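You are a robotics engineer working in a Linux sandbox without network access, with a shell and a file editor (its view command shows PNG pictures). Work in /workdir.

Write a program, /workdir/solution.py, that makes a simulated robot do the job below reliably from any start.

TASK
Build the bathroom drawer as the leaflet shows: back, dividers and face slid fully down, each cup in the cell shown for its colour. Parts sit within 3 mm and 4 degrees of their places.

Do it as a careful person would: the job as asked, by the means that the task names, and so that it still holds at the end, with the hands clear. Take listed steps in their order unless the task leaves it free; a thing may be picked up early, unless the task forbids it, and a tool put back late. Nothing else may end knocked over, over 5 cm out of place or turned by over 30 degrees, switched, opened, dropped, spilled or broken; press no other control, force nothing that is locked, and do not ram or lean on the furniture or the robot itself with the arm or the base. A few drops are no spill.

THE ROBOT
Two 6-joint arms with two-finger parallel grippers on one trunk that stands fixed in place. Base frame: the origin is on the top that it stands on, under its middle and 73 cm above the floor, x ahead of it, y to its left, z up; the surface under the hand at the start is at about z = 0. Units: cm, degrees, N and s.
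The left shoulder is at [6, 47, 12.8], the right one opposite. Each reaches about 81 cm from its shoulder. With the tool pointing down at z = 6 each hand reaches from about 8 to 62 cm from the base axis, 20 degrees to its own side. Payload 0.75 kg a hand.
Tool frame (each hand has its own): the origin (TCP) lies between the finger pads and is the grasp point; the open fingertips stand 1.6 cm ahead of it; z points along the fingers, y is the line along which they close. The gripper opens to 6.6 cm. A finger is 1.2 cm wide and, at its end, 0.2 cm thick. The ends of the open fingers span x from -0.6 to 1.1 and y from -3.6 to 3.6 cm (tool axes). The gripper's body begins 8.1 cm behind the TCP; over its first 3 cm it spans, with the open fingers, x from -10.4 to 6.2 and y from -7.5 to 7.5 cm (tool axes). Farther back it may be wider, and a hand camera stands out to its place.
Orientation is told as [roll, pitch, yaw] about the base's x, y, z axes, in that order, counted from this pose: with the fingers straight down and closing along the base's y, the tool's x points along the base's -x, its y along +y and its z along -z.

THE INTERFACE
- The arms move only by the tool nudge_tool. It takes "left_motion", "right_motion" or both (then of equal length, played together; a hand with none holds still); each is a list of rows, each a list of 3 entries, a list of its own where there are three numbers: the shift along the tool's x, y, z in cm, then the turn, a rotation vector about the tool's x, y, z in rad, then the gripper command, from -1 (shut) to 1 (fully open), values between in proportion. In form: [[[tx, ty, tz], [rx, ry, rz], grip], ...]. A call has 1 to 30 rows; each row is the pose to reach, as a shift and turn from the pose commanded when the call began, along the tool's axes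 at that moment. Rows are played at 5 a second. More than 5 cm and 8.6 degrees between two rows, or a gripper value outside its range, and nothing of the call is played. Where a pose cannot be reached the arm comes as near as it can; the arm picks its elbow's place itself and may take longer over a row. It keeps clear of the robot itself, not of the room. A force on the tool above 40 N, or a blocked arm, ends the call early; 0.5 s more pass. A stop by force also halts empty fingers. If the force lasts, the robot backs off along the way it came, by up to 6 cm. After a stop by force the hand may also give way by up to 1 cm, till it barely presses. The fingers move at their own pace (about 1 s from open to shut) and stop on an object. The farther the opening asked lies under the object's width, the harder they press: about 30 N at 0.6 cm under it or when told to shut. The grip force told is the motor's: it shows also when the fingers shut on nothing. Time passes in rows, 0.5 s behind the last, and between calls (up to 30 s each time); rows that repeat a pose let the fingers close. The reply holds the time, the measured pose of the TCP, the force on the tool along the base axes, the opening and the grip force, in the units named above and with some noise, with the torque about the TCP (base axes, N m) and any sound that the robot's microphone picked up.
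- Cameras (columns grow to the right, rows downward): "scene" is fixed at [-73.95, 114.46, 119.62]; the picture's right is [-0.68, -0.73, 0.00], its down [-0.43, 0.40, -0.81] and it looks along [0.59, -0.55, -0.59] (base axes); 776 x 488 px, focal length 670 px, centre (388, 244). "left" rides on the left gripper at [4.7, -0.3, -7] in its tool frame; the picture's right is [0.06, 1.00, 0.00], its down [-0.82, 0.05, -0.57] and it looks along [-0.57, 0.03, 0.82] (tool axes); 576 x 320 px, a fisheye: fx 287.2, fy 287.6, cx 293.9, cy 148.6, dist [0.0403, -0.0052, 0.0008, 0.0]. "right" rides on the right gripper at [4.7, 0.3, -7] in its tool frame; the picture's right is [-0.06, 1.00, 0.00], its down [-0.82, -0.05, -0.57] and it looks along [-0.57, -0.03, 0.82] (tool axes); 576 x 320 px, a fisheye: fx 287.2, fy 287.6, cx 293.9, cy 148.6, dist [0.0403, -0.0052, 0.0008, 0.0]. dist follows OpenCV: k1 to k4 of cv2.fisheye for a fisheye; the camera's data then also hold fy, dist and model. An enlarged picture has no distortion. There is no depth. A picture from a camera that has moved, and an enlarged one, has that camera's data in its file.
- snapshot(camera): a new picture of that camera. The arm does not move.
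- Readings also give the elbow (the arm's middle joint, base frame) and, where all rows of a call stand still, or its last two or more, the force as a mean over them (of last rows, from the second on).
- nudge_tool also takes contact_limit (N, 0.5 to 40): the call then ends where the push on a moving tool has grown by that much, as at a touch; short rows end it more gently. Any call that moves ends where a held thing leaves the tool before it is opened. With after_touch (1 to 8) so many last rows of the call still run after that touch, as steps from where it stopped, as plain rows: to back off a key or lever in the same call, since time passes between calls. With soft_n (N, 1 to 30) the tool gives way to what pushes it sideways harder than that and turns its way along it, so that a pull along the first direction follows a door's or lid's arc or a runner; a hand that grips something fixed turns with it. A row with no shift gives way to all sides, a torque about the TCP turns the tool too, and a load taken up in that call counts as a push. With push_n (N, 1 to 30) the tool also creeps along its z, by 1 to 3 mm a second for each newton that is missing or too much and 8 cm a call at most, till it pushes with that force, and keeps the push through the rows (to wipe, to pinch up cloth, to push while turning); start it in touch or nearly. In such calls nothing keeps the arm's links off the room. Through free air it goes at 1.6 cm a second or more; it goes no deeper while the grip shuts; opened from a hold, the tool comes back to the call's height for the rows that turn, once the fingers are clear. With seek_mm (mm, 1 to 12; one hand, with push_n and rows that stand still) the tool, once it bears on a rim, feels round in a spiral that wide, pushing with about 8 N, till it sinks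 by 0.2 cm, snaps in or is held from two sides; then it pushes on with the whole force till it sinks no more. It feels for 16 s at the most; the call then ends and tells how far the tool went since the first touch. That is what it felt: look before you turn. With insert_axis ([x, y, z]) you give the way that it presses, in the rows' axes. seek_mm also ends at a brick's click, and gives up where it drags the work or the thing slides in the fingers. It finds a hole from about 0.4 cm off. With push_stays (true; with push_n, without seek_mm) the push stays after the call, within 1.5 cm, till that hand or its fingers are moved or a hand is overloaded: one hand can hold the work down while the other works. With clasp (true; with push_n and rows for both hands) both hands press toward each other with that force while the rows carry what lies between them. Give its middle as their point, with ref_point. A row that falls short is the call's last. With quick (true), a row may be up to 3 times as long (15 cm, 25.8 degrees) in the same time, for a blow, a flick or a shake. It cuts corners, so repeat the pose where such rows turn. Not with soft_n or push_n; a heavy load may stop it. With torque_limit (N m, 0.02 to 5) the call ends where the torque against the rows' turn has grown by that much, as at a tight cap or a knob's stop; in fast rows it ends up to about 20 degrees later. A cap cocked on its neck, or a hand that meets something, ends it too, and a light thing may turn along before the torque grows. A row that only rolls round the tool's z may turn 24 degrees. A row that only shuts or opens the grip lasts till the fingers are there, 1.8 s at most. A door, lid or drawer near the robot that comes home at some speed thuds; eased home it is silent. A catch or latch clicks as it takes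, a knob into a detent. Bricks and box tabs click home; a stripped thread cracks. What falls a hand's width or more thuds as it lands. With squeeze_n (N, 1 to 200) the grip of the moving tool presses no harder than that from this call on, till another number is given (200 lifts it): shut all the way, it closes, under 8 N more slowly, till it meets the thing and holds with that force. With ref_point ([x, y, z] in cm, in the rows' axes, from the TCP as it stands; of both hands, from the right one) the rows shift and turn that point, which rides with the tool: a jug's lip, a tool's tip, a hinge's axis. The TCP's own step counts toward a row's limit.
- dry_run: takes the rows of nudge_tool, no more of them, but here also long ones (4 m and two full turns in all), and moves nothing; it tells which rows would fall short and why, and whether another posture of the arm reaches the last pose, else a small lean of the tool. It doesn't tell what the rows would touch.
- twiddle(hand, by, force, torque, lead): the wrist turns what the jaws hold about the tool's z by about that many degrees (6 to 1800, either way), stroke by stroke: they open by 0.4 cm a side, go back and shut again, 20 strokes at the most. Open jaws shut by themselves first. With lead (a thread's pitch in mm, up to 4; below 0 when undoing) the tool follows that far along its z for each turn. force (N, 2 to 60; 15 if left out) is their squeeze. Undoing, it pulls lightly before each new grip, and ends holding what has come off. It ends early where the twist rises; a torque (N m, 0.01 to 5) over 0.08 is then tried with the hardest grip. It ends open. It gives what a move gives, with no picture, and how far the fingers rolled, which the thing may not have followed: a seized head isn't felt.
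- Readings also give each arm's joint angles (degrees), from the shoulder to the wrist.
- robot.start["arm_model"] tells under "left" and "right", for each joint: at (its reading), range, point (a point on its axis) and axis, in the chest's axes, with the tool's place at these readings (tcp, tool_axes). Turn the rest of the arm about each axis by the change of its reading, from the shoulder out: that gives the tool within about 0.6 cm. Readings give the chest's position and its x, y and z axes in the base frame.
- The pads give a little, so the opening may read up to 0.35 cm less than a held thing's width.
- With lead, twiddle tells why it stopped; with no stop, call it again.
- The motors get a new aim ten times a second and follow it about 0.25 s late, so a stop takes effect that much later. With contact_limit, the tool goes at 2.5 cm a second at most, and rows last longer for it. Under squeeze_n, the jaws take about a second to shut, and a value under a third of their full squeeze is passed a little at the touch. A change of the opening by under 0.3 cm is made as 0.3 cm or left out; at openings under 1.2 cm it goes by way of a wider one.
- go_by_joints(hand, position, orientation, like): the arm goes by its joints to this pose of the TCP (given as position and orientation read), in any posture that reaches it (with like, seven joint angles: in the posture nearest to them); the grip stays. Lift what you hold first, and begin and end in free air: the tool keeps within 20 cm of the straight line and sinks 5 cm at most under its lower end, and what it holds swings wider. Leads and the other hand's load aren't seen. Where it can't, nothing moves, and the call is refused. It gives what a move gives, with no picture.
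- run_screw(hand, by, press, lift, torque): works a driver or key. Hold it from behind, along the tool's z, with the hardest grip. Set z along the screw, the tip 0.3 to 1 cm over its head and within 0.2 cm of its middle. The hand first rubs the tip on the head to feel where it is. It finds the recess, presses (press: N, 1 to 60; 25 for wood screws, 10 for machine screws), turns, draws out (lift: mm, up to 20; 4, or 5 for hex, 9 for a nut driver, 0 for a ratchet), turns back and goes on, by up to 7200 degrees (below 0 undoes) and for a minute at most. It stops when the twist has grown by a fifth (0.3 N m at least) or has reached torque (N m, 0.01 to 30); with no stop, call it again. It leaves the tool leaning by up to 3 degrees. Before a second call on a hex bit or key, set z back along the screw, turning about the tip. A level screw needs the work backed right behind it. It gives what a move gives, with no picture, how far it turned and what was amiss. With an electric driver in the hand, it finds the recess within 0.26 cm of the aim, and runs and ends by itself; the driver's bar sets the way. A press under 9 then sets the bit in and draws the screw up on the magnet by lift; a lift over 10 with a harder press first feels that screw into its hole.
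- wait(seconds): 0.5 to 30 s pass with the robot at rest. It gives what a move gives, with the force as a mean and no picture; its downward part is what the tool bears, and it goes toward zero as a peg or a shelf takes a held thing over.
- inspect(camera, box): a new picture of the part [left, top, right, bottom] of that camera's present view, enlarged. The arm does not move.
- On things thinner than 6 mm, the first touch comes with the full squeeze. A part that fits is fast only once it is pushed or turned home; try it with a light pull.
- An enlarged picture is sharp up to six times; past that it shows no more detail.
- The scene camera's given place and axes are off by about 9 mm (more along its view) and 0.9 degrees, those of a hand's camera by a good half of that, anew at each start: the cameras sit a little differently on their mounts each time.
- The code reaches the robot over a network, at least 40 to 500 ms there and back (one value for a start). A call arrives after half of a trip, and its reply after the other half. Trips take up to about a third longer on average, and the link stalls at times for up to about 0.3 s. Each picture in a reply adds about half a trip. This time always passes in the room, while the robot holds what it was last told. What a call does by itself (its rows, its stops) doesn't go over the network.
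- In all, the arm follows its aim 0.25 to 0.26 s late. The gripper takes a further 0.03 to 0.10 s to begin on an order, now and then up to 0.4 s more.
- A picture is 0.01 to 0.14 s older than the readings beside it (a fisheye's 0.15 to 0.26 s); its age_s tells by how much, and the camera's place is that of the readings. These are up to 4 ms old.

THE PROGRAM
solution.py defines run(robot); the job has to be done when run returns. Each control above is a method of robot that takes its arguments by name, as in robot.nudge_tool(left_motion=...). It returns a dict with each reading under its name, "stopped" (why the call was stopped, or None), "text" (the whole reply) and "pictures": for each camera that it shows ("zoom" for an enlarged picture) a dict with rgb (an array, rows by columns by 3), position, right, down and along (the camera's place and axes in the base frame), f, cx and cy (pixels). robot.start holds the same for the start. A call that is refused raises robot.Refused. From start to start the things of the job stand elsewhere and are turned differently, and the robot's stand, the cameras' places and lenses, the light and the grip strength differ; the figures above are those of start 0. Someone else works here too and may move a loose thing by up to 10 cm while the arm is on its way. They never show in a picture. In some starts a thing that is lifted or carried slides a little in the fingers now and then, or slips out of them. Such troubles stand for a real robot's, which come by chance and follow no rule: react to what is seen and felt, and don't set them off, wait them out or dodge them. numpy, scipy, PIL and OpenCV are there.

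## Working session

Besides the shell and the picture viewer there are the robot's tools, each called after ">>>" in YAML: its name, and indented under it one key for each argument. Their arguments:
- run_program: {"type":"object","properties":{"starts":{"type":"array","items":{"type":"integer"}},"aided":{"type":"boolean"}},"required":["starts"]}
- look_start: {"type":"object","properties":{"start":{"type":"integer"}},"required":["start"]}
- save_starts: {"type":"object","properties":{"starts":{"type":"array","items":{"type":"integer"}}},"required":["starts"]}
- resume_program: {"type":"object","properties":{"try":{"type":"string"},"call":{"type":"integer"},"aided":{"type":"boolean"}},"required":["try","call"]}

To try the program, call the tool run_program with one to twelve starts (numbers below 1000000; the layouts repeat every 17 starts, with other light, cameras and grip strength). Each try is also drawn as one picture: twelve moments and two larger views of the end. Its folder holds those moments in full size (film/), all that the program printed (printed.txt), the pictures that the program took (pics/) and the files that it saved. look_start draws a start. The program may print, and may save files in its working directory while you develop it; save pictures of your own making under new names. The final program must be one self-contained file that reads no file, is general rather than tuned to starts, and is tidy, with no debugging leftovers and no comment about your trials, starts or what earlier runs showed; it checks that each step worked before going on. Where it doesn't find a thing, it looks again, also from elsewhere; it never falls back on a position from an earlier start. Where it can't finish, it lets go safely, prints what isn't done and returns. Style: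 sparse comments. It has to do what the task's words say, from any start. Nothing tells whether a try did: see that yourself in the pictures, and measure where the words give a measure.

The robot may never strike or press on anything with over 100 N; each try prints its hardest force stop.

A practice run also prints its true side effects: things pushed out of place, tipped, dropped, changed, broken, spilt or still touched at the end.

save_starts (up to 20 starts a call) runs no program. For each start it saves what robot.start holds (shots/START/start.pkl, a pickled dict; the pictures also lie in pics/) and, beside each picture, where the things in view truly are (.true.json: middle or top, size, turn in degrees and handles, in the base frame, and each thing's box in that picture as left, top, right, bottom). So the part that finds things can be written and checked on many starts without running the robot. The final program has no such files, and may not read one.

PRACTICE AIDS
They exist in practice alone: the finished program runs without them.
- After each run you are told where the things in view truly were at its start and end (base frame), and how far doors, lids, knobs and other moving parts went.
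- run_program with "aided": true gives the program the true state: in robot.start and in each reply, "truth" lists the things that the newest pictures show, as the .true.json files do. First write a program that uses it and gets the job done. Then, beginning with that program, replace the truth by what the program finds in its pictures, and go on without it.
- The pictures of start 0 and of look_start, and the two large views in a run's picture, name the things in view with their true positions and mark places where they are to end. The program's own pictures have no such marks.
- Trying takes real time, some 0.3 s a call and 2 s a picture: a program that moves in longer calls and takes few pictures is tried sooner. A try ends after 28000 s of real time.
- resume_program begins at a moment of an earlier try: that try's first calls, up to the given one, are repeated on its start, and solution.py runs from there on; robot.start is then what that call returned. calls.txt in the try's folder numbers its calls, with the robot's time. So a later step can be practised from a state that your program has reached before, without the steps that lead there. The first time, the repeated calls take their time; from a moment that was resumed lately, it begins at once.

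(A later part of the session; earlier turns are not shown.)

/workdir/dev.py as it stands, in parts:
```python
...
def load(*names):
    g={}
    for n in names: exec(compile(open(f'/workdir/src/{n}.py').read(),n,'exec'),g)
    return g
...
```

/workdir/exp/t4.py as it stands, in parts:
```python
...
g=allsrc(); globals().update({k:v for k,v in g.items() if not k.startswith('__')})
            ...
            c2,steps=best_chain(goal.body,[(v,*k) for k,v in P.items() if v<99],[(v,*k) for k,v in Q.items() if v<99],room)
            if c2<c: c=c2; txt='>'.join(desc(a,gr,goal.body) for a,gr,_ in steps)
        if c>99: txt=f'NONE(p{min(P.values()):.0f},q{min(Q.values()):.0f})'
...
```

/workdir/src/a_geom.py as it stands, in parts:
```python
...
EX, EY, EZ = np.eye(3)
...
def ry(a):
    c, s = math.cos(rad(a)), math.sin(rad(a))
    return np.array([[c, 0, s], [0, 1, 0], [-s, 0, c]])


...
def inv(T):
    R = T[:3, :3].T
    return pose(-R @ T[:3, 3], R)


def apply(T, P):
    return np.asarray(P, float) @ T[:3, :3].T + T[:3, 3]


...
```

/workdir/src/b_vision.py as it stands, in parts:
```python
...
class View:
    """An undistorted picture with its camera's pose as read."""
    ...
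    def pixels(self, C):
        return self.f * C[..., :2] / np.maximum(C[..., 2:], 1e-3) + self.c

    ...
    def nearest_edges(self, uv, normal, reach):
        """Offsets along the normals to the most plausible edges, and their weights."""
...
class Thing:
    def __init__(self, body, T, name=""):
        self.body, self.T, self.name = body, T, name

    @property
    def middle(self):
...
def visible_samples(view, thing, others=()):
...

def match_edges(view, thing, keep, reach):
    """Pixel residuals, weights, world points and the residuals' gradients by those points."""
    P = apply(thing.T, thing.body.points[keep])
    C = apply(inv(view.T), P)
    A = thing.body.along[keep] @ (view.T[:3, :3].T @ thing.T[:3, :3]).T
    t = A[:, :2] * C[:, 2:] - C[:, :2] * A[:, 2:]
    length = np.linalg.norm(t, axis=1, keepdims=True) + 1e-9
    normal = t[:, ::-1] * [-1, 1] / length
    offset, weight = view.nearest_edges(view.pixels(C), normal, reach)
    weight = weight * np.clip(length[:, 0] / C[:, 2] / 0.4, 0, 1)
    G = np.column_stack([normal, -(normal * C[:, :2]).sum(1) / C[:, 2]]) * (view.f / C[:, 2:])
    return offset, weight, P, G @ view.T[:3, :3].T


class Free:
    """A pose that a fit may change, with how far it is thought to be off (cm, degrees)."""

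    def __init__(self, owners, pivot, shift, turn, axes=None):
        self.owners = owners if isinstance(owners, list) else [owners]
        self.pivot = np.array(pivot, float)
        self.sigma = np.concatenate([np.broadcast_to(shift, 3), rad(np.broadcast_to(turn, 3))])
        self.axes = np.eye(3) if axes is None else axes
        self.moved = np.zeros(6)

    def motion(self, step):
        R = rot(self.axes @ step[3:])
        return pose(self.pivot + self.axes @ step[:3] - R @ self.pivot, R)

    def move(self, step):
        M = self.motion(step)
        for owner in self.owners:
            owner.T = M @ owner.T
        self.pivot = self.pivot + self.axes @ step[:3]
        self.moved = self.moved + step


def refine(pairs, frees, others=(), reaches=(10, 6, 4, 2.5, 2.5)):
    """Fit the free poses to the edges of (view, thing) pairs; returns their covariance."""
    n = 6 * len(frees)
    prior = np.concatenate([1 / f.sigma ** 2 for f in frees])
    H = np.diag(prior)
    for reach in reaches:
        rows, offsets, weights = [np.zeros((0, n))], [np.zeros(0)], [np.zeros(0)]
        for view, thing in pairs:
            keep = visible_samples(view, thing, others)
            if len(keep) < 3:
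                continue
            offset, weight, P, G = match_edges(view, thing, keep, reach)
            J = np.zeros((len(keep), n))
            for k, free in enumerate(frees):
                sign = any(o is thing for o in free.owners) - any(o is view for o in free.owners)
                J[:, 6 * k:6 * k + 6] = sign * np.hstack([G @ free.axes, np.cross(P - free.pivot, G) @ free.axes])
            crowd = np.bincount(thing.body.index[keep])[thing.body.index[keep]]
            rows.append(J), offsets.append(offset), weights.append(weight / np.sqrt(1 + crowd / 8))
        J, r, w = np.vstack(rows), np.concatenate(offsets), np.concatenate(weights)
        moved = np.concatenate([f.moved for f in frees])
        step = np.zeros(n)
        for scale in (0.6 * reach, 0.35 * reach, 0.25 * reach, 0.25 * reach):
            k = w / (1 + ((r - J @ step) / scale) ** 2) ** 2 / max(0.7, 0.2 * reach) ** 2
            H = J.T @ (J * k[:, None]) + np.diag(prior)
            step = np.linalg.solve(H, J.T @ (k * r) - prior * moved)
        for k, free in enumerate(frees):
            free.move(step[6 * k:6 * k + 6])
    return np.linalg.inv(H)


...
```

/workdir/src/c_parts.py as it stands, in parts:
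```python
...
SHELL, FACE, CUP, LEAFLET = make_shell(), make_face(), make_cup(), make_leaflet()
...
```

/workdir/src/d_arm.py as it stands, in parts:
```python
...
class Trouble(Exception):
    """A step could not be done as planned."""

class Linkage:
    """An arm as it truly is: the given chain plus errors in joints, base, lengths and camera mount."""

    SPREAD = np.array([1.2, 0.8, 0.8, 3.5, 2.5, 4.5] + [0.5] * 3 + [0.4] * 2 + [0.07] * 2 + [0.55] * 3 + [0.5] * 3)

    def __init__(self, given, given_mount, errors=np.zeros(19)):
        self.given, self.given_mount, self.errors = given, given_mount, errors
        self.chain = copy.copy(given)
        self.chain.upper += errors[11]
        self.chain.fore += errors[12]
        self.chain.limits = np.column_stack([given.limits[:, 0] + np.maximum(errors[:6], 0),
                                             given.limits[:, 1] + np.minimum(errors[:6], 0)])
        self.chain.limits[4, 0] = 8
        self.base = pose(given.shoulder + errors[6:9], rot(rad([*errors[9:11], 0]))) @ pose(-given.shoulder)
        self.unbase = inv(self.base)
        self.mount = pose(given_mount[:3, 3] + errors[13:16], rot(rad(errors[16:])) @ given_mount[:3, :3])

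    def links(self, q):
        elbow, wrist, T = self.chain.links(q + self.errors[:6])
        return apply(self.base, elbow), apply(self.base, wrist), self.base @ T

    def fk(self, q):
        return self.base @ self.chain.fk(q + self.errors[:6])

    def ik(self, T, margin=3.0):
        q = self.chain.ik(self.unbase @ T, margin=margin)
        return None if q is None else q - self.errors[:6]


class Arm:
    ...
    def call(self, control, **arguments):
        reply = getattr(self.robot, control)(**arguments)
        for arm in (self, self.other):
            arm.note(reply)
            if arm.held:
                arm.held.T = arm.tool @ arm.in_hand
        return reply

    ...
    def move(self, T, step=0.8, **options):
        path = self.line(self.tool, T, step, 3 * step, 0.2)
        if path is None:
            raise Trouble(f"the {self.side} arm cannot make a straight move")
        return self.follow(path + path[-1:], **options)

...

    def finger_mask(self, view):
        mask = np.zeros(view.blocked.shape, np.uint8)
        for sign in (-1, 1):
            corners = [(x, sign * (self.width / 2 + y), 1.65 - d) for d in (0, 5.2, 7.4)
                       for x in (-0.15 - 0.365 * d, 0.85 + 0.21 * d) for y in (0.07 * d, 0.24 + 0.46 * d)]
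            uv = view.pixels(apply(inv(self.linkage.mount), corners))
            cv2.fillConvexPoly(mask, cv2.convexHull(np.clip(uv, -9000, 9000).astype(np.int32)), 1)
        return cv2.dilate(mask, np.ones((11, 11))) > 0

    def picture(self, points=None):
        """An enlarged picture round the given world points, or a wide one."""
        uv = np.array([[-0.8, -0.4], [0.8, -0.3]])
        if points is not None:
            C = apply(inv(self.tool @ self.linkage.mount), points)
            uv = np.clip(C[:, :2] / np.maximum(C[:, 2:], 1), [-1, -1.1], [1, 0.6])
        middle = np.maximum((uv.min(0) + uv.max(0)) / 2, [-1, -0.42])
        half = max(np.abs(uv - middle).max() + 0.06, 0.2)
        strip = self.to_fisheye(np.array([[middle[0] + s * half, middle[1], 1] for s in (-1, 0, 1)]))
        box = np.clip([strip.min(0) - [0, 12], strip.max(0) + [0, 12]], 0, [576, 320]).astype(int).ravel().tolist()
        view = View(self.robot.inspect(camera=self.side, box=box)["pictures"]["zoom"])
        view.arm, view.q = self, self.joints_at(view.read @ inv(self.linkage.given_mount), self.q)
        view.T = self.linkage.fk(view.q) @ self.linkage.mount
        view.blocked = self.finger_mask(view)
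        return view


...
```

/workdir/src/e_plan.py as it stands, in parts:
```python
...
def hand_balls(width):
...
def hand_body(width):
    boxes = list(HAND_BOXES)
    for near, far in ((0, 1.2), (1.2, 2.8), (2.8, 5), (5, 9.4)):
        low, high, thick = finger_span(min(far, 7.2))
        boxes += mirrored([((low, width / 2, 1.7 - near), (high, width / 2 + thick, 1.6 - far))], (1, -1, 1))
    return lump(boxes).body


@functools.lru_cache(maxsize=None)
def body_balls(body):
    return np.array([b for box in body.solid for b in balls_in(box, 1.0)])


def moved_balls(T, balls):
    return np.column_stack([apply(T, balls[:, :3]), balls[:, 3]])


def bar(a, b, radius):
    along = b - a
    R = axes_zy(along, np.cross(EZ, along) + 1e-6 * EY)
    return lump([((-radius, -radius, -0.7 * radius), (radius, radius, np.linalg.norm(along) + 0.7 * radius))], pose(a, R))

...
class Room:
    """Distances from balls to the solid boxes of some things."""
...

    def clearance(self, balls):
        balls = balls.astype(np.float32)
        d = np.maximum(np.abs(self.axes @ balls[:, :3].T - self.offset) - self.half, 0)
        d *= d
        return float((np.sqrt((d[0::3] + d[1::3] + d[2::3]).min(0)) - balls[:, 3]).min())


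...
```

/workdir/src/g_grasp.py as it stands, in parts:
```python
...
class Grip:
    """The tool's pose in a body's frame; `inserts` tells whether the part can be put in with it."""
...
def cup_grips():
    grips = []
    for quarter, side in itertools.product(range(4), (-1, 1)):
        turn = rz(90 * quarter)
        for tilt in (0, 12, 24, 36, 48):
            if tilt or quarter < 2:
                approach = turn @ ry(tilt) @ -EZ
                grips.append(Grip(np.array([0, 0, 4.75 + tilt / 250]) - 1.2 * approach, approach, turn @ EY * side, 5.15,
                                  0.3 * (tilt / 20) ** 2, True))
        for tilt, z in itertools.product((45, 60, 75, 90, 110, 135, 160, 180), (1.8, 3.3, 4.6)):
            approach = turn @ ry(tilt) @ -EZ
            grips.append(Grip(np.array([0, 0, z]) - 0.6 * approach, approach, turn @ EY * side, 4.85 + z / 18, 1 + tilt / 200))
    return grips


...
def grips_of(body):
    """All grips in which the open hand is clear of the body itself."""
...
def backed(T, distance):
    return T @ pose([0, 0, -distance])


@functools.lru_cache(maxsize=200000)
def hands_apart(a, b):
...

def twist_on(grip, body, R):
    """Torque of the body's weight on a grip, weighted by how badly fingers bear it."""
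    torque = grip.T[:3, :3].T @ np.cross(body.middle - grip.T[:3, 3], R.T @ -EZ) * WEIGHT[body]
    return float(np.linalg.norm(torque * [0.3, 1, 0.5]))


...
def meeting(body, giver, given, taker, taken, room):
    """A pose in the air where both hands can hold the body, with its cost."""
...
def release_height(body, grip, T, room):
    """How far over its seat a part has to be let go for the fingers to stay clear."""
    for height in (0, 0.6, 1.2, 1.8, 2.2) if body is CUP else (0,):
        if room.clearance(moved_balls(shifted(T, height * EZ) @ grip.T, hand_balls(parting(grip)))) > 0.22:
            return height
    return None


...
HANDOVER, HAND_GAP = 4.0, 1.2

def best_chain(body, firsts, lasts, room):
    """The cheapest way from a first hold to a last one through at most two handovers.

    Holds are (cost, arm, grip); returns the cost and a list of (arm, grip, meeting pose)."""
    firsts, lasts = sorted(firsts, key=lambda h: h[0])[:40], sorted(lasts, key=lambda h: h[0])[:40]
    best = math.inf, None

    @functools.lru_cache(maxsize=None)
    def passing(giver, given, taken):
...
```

View /workdir/start0/pics/000_scene.png

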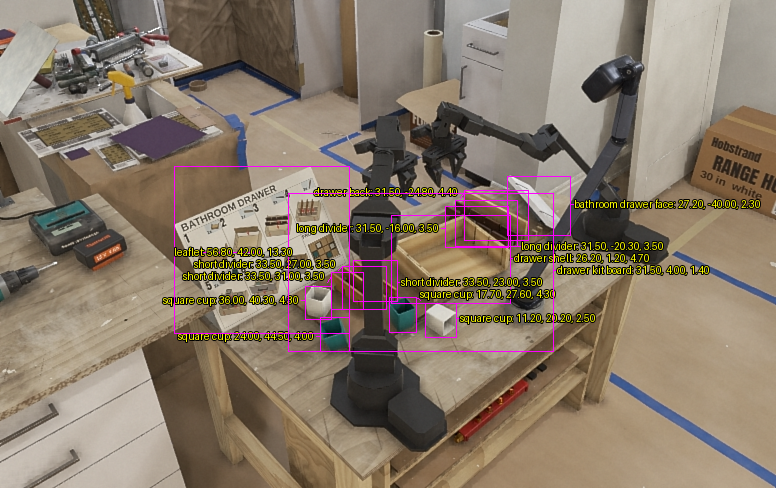

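View /workdir/view/scenes0.png

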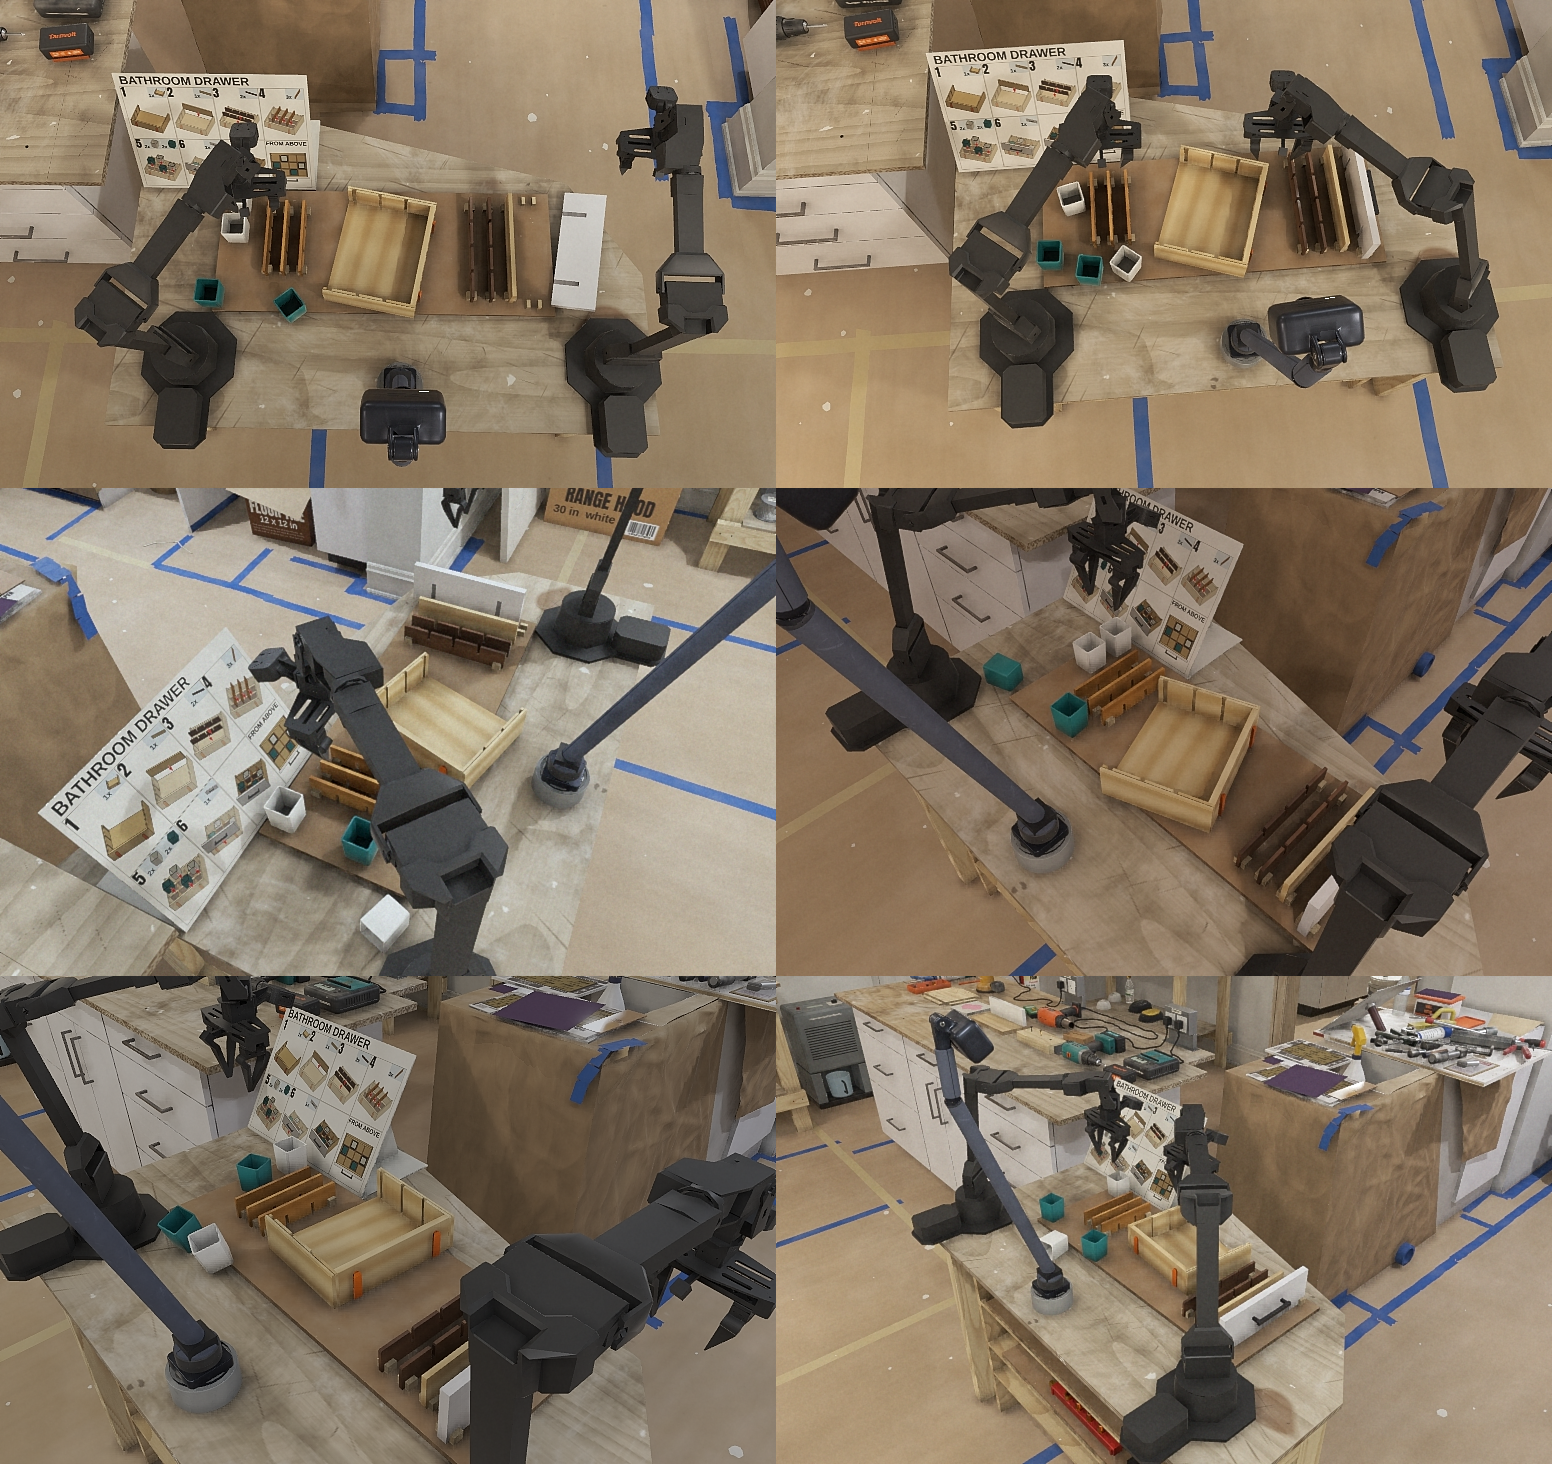

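```bash
cd /workdir && python - <<'E'
import json
for s in range(17):
    tr=json.load(open(f'shots/{s}/pics/000_scene.true.json'))['things']
    f=lambda o:f"({o['centre'][0]:.0f},{o['centre'][1]:.0f},y{o['yaw']:.0f}"+(f",t{o['tilt']}" if o['tilt'] else '')+')'
    print(s,'sh',*[f(o) for o in tr if 'shell' in o['name']],'bd',*[f(o) for o in tr if 'board' in o['name']],'face',*[f(o) for o in tr if 'face' in o['name']],'cups',*[f(o) for o in tr if 'cup' in o['name']])
E
python exp/t4.py; nproc
```

```text
0 sh (26,1,y80) bd (32,4,y-90) face (27,-40,y-26,t124) cups (24,44,y149,t18) (11,20,y-177,t88) (36,40,y-154) (18,28,y-13)
1 sh (30,4,y-11) bd (32,4,y-90) face (32,-41,y-10,t75) cups (20,43,y88) (35,38,y-90) (43,38,y-90) (17,24,y39)
2 sh (31,4,y-18) bd (32,4,y-90) face (32,-31,y0) cups (18,32,y79) (36,36,y14) (19,24,y51) (23,41,y-94)
3 sh (26,-3,y164) bd (32,-6,y-90) face (34,-44,y0) cups (17,17,y-6) (18,39,y-18,t88) (43,28,y-90) (28,28,y-90)
4 sh (30,-5,y21) bd (32,-6,y-90) face (32,-41,y0) cups (20,17,y8) (35,28,y-90) (43,28,y-90) (20,38,y-73,t88)
5 sh (36,8,y-4) bd (32,4,y-90) face (32,-31,y0) cups (14,31,y-81,t19) (15,23,y-20,t17) (43,38,y-90) (34,38,y-157)
6 sh (36,-9,y-95) bd (32,-6,y-90) face (32,-41,y0) cups (18,7,y14) (12,17,y14,t88) (43,28,y-90) (20,30,y12)
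7 sh (24,4,y22) bd (32,4,y-90) face (32,-31,y0) cups (18,30,y30) (20,38,y-38) (43,38,y-90) (36,40,y73)
8 sh (32,-10,y8) bd (32,-6,y-90) face (32,-41,y0) cups (20,30,y-90) (30,29,y-66) (17,12,y147) (20,22,y124)
9 sh (23,3,y118) bd face (27,-34,y2) cups (18,38,y-138) (17,28,y-129) (35,41,y-64) (28,38,y-90)
10 sh (38,2,y-81) bd (32,4,y-90) face (32,-31,y0) cups (14,12,y-13,t22) (34,38,y-62) (43,48,y174,t88) (24,41,y-49)
11 sh (34,4,y-90) bd (32,4,y-90) face (32,-31,y0) cups (14,11,y-77,t24) (35,38,y-90) (43,38,y-90) (26,48,y-75,t88)
12 sh (25,-7,y-86) bd (31,-6,y-90) face (31,-41,y0) cups (18,39,y73,t88) (18,19,y-114) (35,26,y-17) (28,29,y-90)
13 sh (31,2,y-18) bd (31,4,y-91) face (26,-41,y-40,t124) cups (23,41,y56) (35,43,y-79) (43,38,y-91) (16,22,y165)
14 sh (34,7,y94) bd (32,4,y-90) face (32,-31,y0) cups (14,27,y-97,t20) (19,42,y-15) (43,38,y-90) (26,41,y-91)
15 sh (19,-2,y98) bd (30,0,y-90) face (30,-35,y0) cups (22,37,y70) (30,38,y45) (41,35,y-90) (18,20,y-146)
16 sh (25,-7,y158) bd (32,-6,y-90) face (32,-43,y172) cups (20,31,y145) (30,29,y-128) (40,27,y-118) (17,16,y-73)
{'L': 444, 'S': 340, 'B': 404, 'F': 290, 'C': 228}
0: B0 L2 L0 S0 S0 S0 C5:l(-0,6;48) C5:l(-1,6;48) Cinf:NONE(p0,qinf) C5:l(1,6;48) F7:r(0,1;180)>l(0,9;24) 12s
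1: Binf:NONE(p0,q0) L1 Linf:NONE(p0,q0) S0 S0 S0 Cinf:NONE(p0,q3) C5:l(-0,6;48) C5:l(1,6;48) Cinf:NONE(p0,q3) Finf:NONE(pinf,q1) 7s
2: Binf:NONE(p0,q0) L0 Linf:NONE(p0,q0) S0 S0 S2 Cinf:NONE(p0,q3) C5:l(0,6;48) C5:l(1,6;48) Cinf:NONE(p0,q4) F1 5s
3: B0 L0 L0 S1 S0 S0 C5:l(1,6;48) Cinf:NONE(p1,q3) Cinf:NONE(p0,q3) C5:l(1,6;48) F11:r(-4,9;24)>l(2,9;36) 5s
4: B1 L0 L0 S0 S0 S1 C14:r(-0,6;36)>l(1,2;110)>r(-0,6;48) C5:l(-0,6;48) Cinf:NONE(p0,qinf) C10:l(-1,2;90)>r(1,6;48) F1 6s
5: Binf:NONE(p0,q0) L2 Linf:NONE(p0,q0) S0 S0 S1 Cinf:NONE(p0,q4) C5:l(0,6;48) C5:l(1,6;48) Cinf:NONE(p0,q3) F1 7s
6: B1 L0 L0 S2 Sinf:NONE(p0,q0) Sinf:NONE(p0,q0) C5:r(-0,6;48) C9:l(-1,2;110)>r(0,6;48) C5:l(1,6;48) Cinf:NONE(p0,q3) F1 8s
7: B3:r(2,6;24) L0 L1 S0 S0 S0 C5:l(-1,6;48) C5:l(1,6;48) C7:l(1,6;48) Cinf:NONE(p0,q3) F1 8s
8: B0 L0 L0 S2 S2 S3:l(5,4;24) Cinf:NONE(p0,q3) C5:l(0,6;48) Cinf:NONE(p0,qinf) Cinf:NONE(p0,q3) F1 4s
9: B0 L1 L0 S0 S0 S0 C15:l(0,6;0)>r(1,2;110)>l(0,6;48) C6:l(1,6;48) Cinf:NONE(p0,q3) C5:l(0,6;48) F3:r(0,9;36) 7s
10: B5:r(-4,6;36) L1 L1 S0 S0 S4:l(-5,4;24) C5:l(0,6;48) C5:l(1,6;48) C15:l(-1,5;75)>r(-0,1;135)>l(1,6;48) Cinf:NONE(p0,q3) F1 10s
11: B2 L1 L1 S0 S0 S1 C5:r(1,6;48) C5:l(-0,6;48) C5:l(1,6;48) C5:l(-1,6;48) F1 7s
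12: B0 L0 L0 S0 S2 S8:l(-6,4;24)>r(5,4;24) C10:l(-1,2;110)>r(0,6;48) C5:l(0,6;48) C6:l(0,6;48) Cinf:NONE(p0,q3) F1 6s
13: Binf:NONE(p0,q0) L0 L3:r(-2,4;24) S0 S0 S1 Cinf:NONE(p0,q3) C5:l(-1,6;48) C5:l(1,6;48) C6:r(0,6;48) F7:r(0,1;180)>l(0,9;36) 10s
14: B1 L1 L1 Sinf:NONE(pinf,q0) S0 S0 C5:l(1,6;48) C5:l(-0,6;48) C5:l(-1,6;48) C5:l(1,6;48) F7:r(-4,9;50) 12s
15: B2 L0 L0 S2 S0 S0 C14:l(0,6;0)>r(0,2;110)>l(-1,6;48) Cinf:NONE(p0,qinf) Cinf:NONE(p0,q3) C5:l(-1,6;48) F1 7s
16: B0 L0 L0 S3:l(0,4;24) S1 S0 C5:l(-0,6;48) Cinf:NONE(p0,q3) Cinf:NONE(p0,q3) C5:l(0,6;48) F3:r(0,9;24) 7s
2
```

```bash
cd /workdir && python - <<'E'
import re
p='src/g_grasp.py'; s=open(p).read()
s=s.replace('''        for tilt in (0, 12, 24, 36, 48):
            if tilt or quarter < 2:
                approach = turn @ ry(tilt) @ -EZ
                grips.append(Grip(np.array([0, 0, 4.75 + tilt / 250]) - 1.2 * approach, approach, turn @ EY * side, 5.15,
                                  0.3 * (tilt / 20) ** 2, True))
''','''        for tilt, z in itertools.product((0, 12, 24, 36, 48), (4.75, 5.3)):
            if tilt or quarter < 2:
                approach = turn @ ry(tilt) @ -EZ
                grips.append(Grip(np.array([0, 0, z]) - 1.2 * approach, approach, turn @ EY * side, 5.15,
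                                  0.3 * (tilt / 20) ** 2 + 0.7 * (z - 4.75), True))
''')
s=s.replace("for height in (0, 0.6, 1.2, 1.8, 2.2) if body is CUP else (0,):","for height in np.arange(0, 2.2, 0.3) if body is CUP else (0,):")
a=s.index('@functools.lru_cache(maxsize=200000)'); b=s.index('def twist_on')
s=s[:a]+'''@functools.lru_cache(maxsize=None)
def hands_on(body):
    return np.array([np.vstack([moved_balls(backed(g.T, d), hand_balls(g.opening)) for d in (0, 3)]) for g in grips_of(body)])


@functools.lru_cache(maxsize=4000)
def hands_apart(body, grip):
    """Clearance between a hand on the body and a second one in each grip, also while either comes or goes."""
    room, hands = Room([Thing(hand_body(grip.opening), backed(grip.T, d)) for d in (0, 3)]), hands_on(body)
    return dict(zip(grips_of(body), room.distances(hands.reshape(-1, 4)).reshape(len(hands), -1).min(1)))


'''+s[b:]
a=s.index('def best_chain')
s=s[:a]+'''def best_chain(body, firsts, lasts, room, bound=math.inf):
    """The cheapest way from a first hold to a last one through one or two handovers.

    Holds are (cost, arm, grip); returns the cost and a list of (arm, grip, meeting pose)."""
    firsts, lasts = sorted(firsts, key=lambda h: h[0]), sorted(lasts, key=lambda h: h[0])[:70]
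    chains = []
    for last_cost, arm, last in lasts:
        apart = hands_apart(body, last)
        fitting = [(cost + HANDOVER + max(0, 3 - apart[grip]) + last_cost, [(giver, grip), (arm, last)])
                   for cost, giver, grip in firsts if giver is not arm and apart[grip] > HAND_GAP]
        chains += sorted(fitting, key=lambda c: c[0])[:6]
    for (cost, giver, grip), (last_cost, arm, last) in itertools.product(firsts[:8], lasts[:20]):
        if giver is arm:
            before, after = hands_apart(body, grip), hands_apart(body, last)
            middles = [g for g in grips_of(body) if min(before[g], after[g]) > HAND_GAP + 0.5][:3]
            chains += [(cost + g.cost + 2 * HANDOVER + last_cost, [(arm, grip), (arm.other, g), (arm, last)]) for g in middles]

    @functools.lru_cache(maxsize=None)
    def passing(giver, given, taken):
        return meeting(body, giver, given, giver.other, taken, room)

    best = bound, None
    for tried, (cost, holds) in enumerate(sorted(chains, key=lambda c: c[0])):
        if cost >= best[0] or tried >= (15 if best[1] else 80):
            break
        steps = [holds[0] + (None,)]
        for (giver, given), (taker, taken) in zip(holds, holds[1:]):
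            extra, T = passing(giver, given, taken)
            cost += extra
            steps.append((taker, taken, T))
            if T is None:
                break
        best = min(best, (cost, steps), key=lambda b: b[0])
    return best
'''
open(p,'w').write(s)
p='src/e_plan.py'; s=open(p).read()
s=s.replace('''    def clearance(self, balls):
        balls = balls.astype(np.float32)
        d = np.maximum(np.abs(self.axes @ balls[:, :3].T - self.offset) - self.half, 0)
        d *= d
        return float((np.sqrt((d[0::3] + d[1::3] + d[2::3]).min(0)) - balls[:, 3]).min())
''','''    def distances(self, balls):
        balls = balls.astype(np.float32)
        d = np.maximum(np.abs(self.axes @ balls[:, :3].T - self.offset) - self.half, 0)
        d *= d
        return np.sqrt((d[0::3] + d[1::3] + d[2::3]).min(0)) - balls[:, 3]

    def clearance(self, balls):
        return float(self.distances(balls).min())
''')
open(p,'w').write(s)
E
sed -i 's/if c2<c: c=c2/if steps and c2<c: c=c2/' exp/t4.py; python exp/t4.py
```

```text
{'L': 444, 'S': 340, 'B': 404, 'F': 290, 'C': 264}
0: B0 L2 L0 S0 S0 S0 C3:l(0,6;24) C3:l(-0,6;24) C2 C2 F7:r(0,1;180)>l(0,9;24) 10s
1: B8:r(6,6;36)>l(-2,6;12) L1 L7:r(4,4;24)>l(-4,4;24) S0 S0 S0 C2 C2 C2 C3:l(0,6;24) Finf:NONE(pinf,q1) 15s
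2: B8:r(6,6;24)>l(-4,6;12) L0 L7:r(4,4;24)>l(-4,4;24) S0 S0 S2 C2 C2 C2 C3:l(0,6;24) F1 13s
3: B0 L0 L0 S1 S0 S0 C2 C9:l(-1,3;90)>r(0,6;0) C4:l(1,6;36) C2 F11:r(-4,9;36)>l(2,9;36) 10s
4: B1 L0 L0 S0 S0 S1 C4:l(0,6;24) C2 C2 C5:l(-1,6;36) F1 5s
5: B8:r(6,6;24)>l(-4,6;12) L2 L7:r(4,4;24)>l(-4,4;24) S0 S0 S1 C2 C2 C2 C3:l(0,6;24) F1 13s
6: B1 L0 L0 S2 S8:l(-6,4;50)>r(0,4;12) S8:l(-5,4;36)>r(5,4;24) C2 C8:l(-1,2;110)>r(0,6;12) C3:l(0,6;24) C6:l(1,6;48) F1 9s
7: B3:r(2,6;24) L0 L1 S0 S0 S0 C2 C2 C2 C2 F1 3s
8: B0 L0 L0 S2 S2 S3:l(5,4;24) C5:l(-1,6;36) C3:l(0,6;24) C2 Cinf:NONE(p0,q2) F1 3s
9: B0 L1 L0 S0 S0 S0 C3:l(-0,6;12) C2 C3:l(0,6;12) C2 F3:r(0,9;36) 3s
10: B5:r(-4,6;36) L1 L1 S0 S0 S4:l(-5,4;24) C2 C5:l(1,6;36) C5:l(-1,6;36) C3:l(0,6;24) F1 9s
11: B2 L1 L1 S0 S0 S1 C2 C4:l(0,6;24) C2 C4:l(-1,6;36) F1 7s
12: B0 L0 L0 S0 S2 S8:l(-6,4;24)>r(5,4;24) C4:l(-0,6;24) C4:r(1,6;36) C2 C5:l(-0,6;36) F1 8s
13: B8:r(6,6;36)>l(-2,6;12) L0 L3:r(-2,4;24) S0 S0 S1 C2 C2 C2 C4:l(1,6;36) F7:r(0,1;180)>l(0,9;36) 12s
14: B1 L1 L1 Sinf:NONE(pinf,q0) S0 S0 C3:l(0,6;24) C2 C2 C2 F7:r(-4,9;50) 6s
15: B2 L0 L0 S2 S0 S0 C3:l(-0,6;24) C2 C3:l(0,6;24) C2 F1 3s
16: B0 L0 L0 S3:l(0,4;24) S1 S0 C3:l(0,6;24) C3:l(0,6;12) Cinf:NONE(p0,q2) C2 F3:r(0,9;24) 4s
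```

```bash
cd /workdir && python - <<'E'
p='src/b_vision.py'; s=open(p).read()
a=s.index('def match_edges'); b=s.index('class Free')
s=s[:a]+'''def edge_lines(view, thing, keep):
    """Pixels and normals of edge samples, how fully they show, their world points and the pixels' gradients by those."""
    P = apply(thing.T, thing.body.points[keep])
    C = apply(inv(view.T), P)
    A = thing.body.along[keep] @ (view.T[:3, :3].T @ thing.T[:3, :3]).T
    t = A[:, :2] * C[:, 2:] - C[:, :2] * A[:, 2:]
    length = np.linalg.norm(t, axis=1, keepdims=True) + 1e-9
    normal = t[:, ::-1] * [-1, 1] / length
    G = np.column_stack([normal, -(normal * C[:, :2]).sum(1) / C[:, 2]]) * (view.f / C[:, 2:])
    return view.pixels(C), normal, np.clip(length[:, 0] / C[:, 2] / 0.4, 0, 1), P, G @ view.T[:3, :3].T


def match_edges(view, thing, keep, reach):
    uv, normal, shown, P, G = edge_lines(view, thing, keep)
    offset, weight = view.nearest_edges(uv, normal, reach)
    return offset, weight * shown, P, G


def crowding(body, keep):
    return np.sqrt(1 + np.bincount(body.index[keep])[body.index[keep]] / 8)


def vagueness(view, thing, others):
    """How far off, in cm, a thing's corners may be when fitted in this view."""
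    keep = visible_samples(view, thing, others)
    H = np.eye(6) * 2.0
    if len(keep) >= 3:
        _, _, shown, P, G = edge_lines(view, thing, keep)
        J = np.hstack([G, np.cross(P - thing.middle, G) / np.linalg.norm(thing.body.high - thing.body.middle)])
        H += J.T @ (J * (shown / crowding(thing.body, keep))[:, None])
    return math.sqrt(np.trace(np.linalg.inv(H)))


'''+s[b:]
s=s.replace('''            crowd = np.bincount(thing.body.index[keep])[thing.body.index[keep]]
            rows.append(J), offsets.append(offset), weights.append(weight / np.sqrt(1 + crowd / 8))
''','''            rows.append(J), offsets.append(offset), weights.append(weight / crowding(thing.body, keep))
''')
s=s.replace('''        self.body, self.T, self.name = body, T, name
''','''        self.body, self.T, self.name = body, T, name
        self.goal = self.colour = None
''')
open(p,'w').write(s)

p='src/d_arm.py'; s=open(p).read()
s=s.replace('''class Linkage:''','''class NoWay(Trouble):
    """A move could not be planned, so nothing has moved."""


class Linkage:''')
s=s.replace('''raise Trouble(f"the {self.side} arm cannot make a straight move")''','''raise NoWay(f"the {self.side} arm cannot make a straight move")''')
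s=s.replace('''    def picture(self, points=None):
        """An enlarged picture round the given world points, or a wide one."""
''','''    def blank_view(self):
        """An empty stand-in for a picture, to judge a viewpoint by."""
        view = View(dict(self.lens, rgb=np.zeros((400, 400, 3)), f=300, cx=200, cy=300))
        view.T = self.linkage.mount
        view.blocked = self.finger_mask(view, self.linkage.mount)
        return view

    def picture(self, points=None):
        """An enlarged picture round the given world points, or a wide one."""
        self.call("wait", seconds=0.5)
''')
s=s.replace('''    def finger_mask(self, view):''','''    def finger_mask(self, view, camera=None):''')
s=s.replace('''            uv = view.pixels(apply(inv(self.linkage.mount), corners))''','''            uv = view.pixels(apply(inv(self.linkage.mount if camera is None else camera), corners))''')
open(p,'w').write(s)
E
grep -n "finger_mask" -r src; python - <<'E'
import pickle,numpy as np
start,log,X=pickle.load(open('/workdir/runs/008_start11/rec.pkl','rb'))
for c in log[:8]:
    if c[0]=='inspect':
        p=c[2]['pictures']['zoom']; print(c[1],{k:v for k,v in p.items() if k!='rgb'}); print(c[2].keys()); print(c[2]['text'])
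print([c[2]['text'] for c in log if c[0]=='nudge_tool'][1])
E
```

```text
src/d_arm.py:188:    def finger_mask(self, view, camera=None):
src/d_arm.py:201:        view.blocked = self.finger_mask(view, self.linkage.mount)
src/d_arm.py:218:        view.blocked = self.finger_mask(view)
src/f_scene.py:211:                view.blocked = arm.finger_mask(view)
{'camera': 'right', 'box': [90, 39, 497, 77]} {'position': array([ 27.04, -21.5 ,  38.68]), 'right': array([0.3096, 0.8756, 0.3707]), 'down': array([ 0.8434, -0.4328,  0.3182]), 'along': array([ 0.4391,  0.2142, -0.8726]), 'f': 326.5, 'cx': 288.6, 'cy': 406.7, 'age_s': 0.213}
dict_keys(['stopped', 'text', '1.14 times; it has an f, cx and cy of its own', 'pictures'])
1.14 times; it has an f, cx and cy of its own
clock: 6.9
left_position: [23.86, 34.19, 29.91]
left_orientation: [0.0, 0.1, -35.3]
left_contact_force: [1.9, -2.1, 1.2]
left_moment: [0.0, 0.03, 0.06]
left_grip_width: 6.6
left_gripper_force: 0.0
left_joint angles: [35.7, -24.6, 0.0, 100.5, 0.0, 104.2, 0.3]
left_elbow: [0.31, 51.08, 42.59]
right_position: [23.9, -34.06, 29.93]
right_orientation: [0.1, -0.1, 34.4]
right_contact_force: [1.7, 1.2, 1.8]
right_moment: [-0.02, -0.02, 0.01]
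right_grip_width: 6.6
right_gripper_force: 0.2
right_joint angles: [35.8, -24.5, 0.0, 100.3, 0.1, 104.1, 1.4]
right_elbow: [0.3, -51.09, 42.6]
right joints allow a turn about the tool's z of: [170.0, -170.0]
chest position: [-0.01, 0.02, 12.8]
chest axes: [[1.0, 0.0, 0.0], [0.0, 1.0, 0.0], [0.0, 0.0, 1.0]]
```

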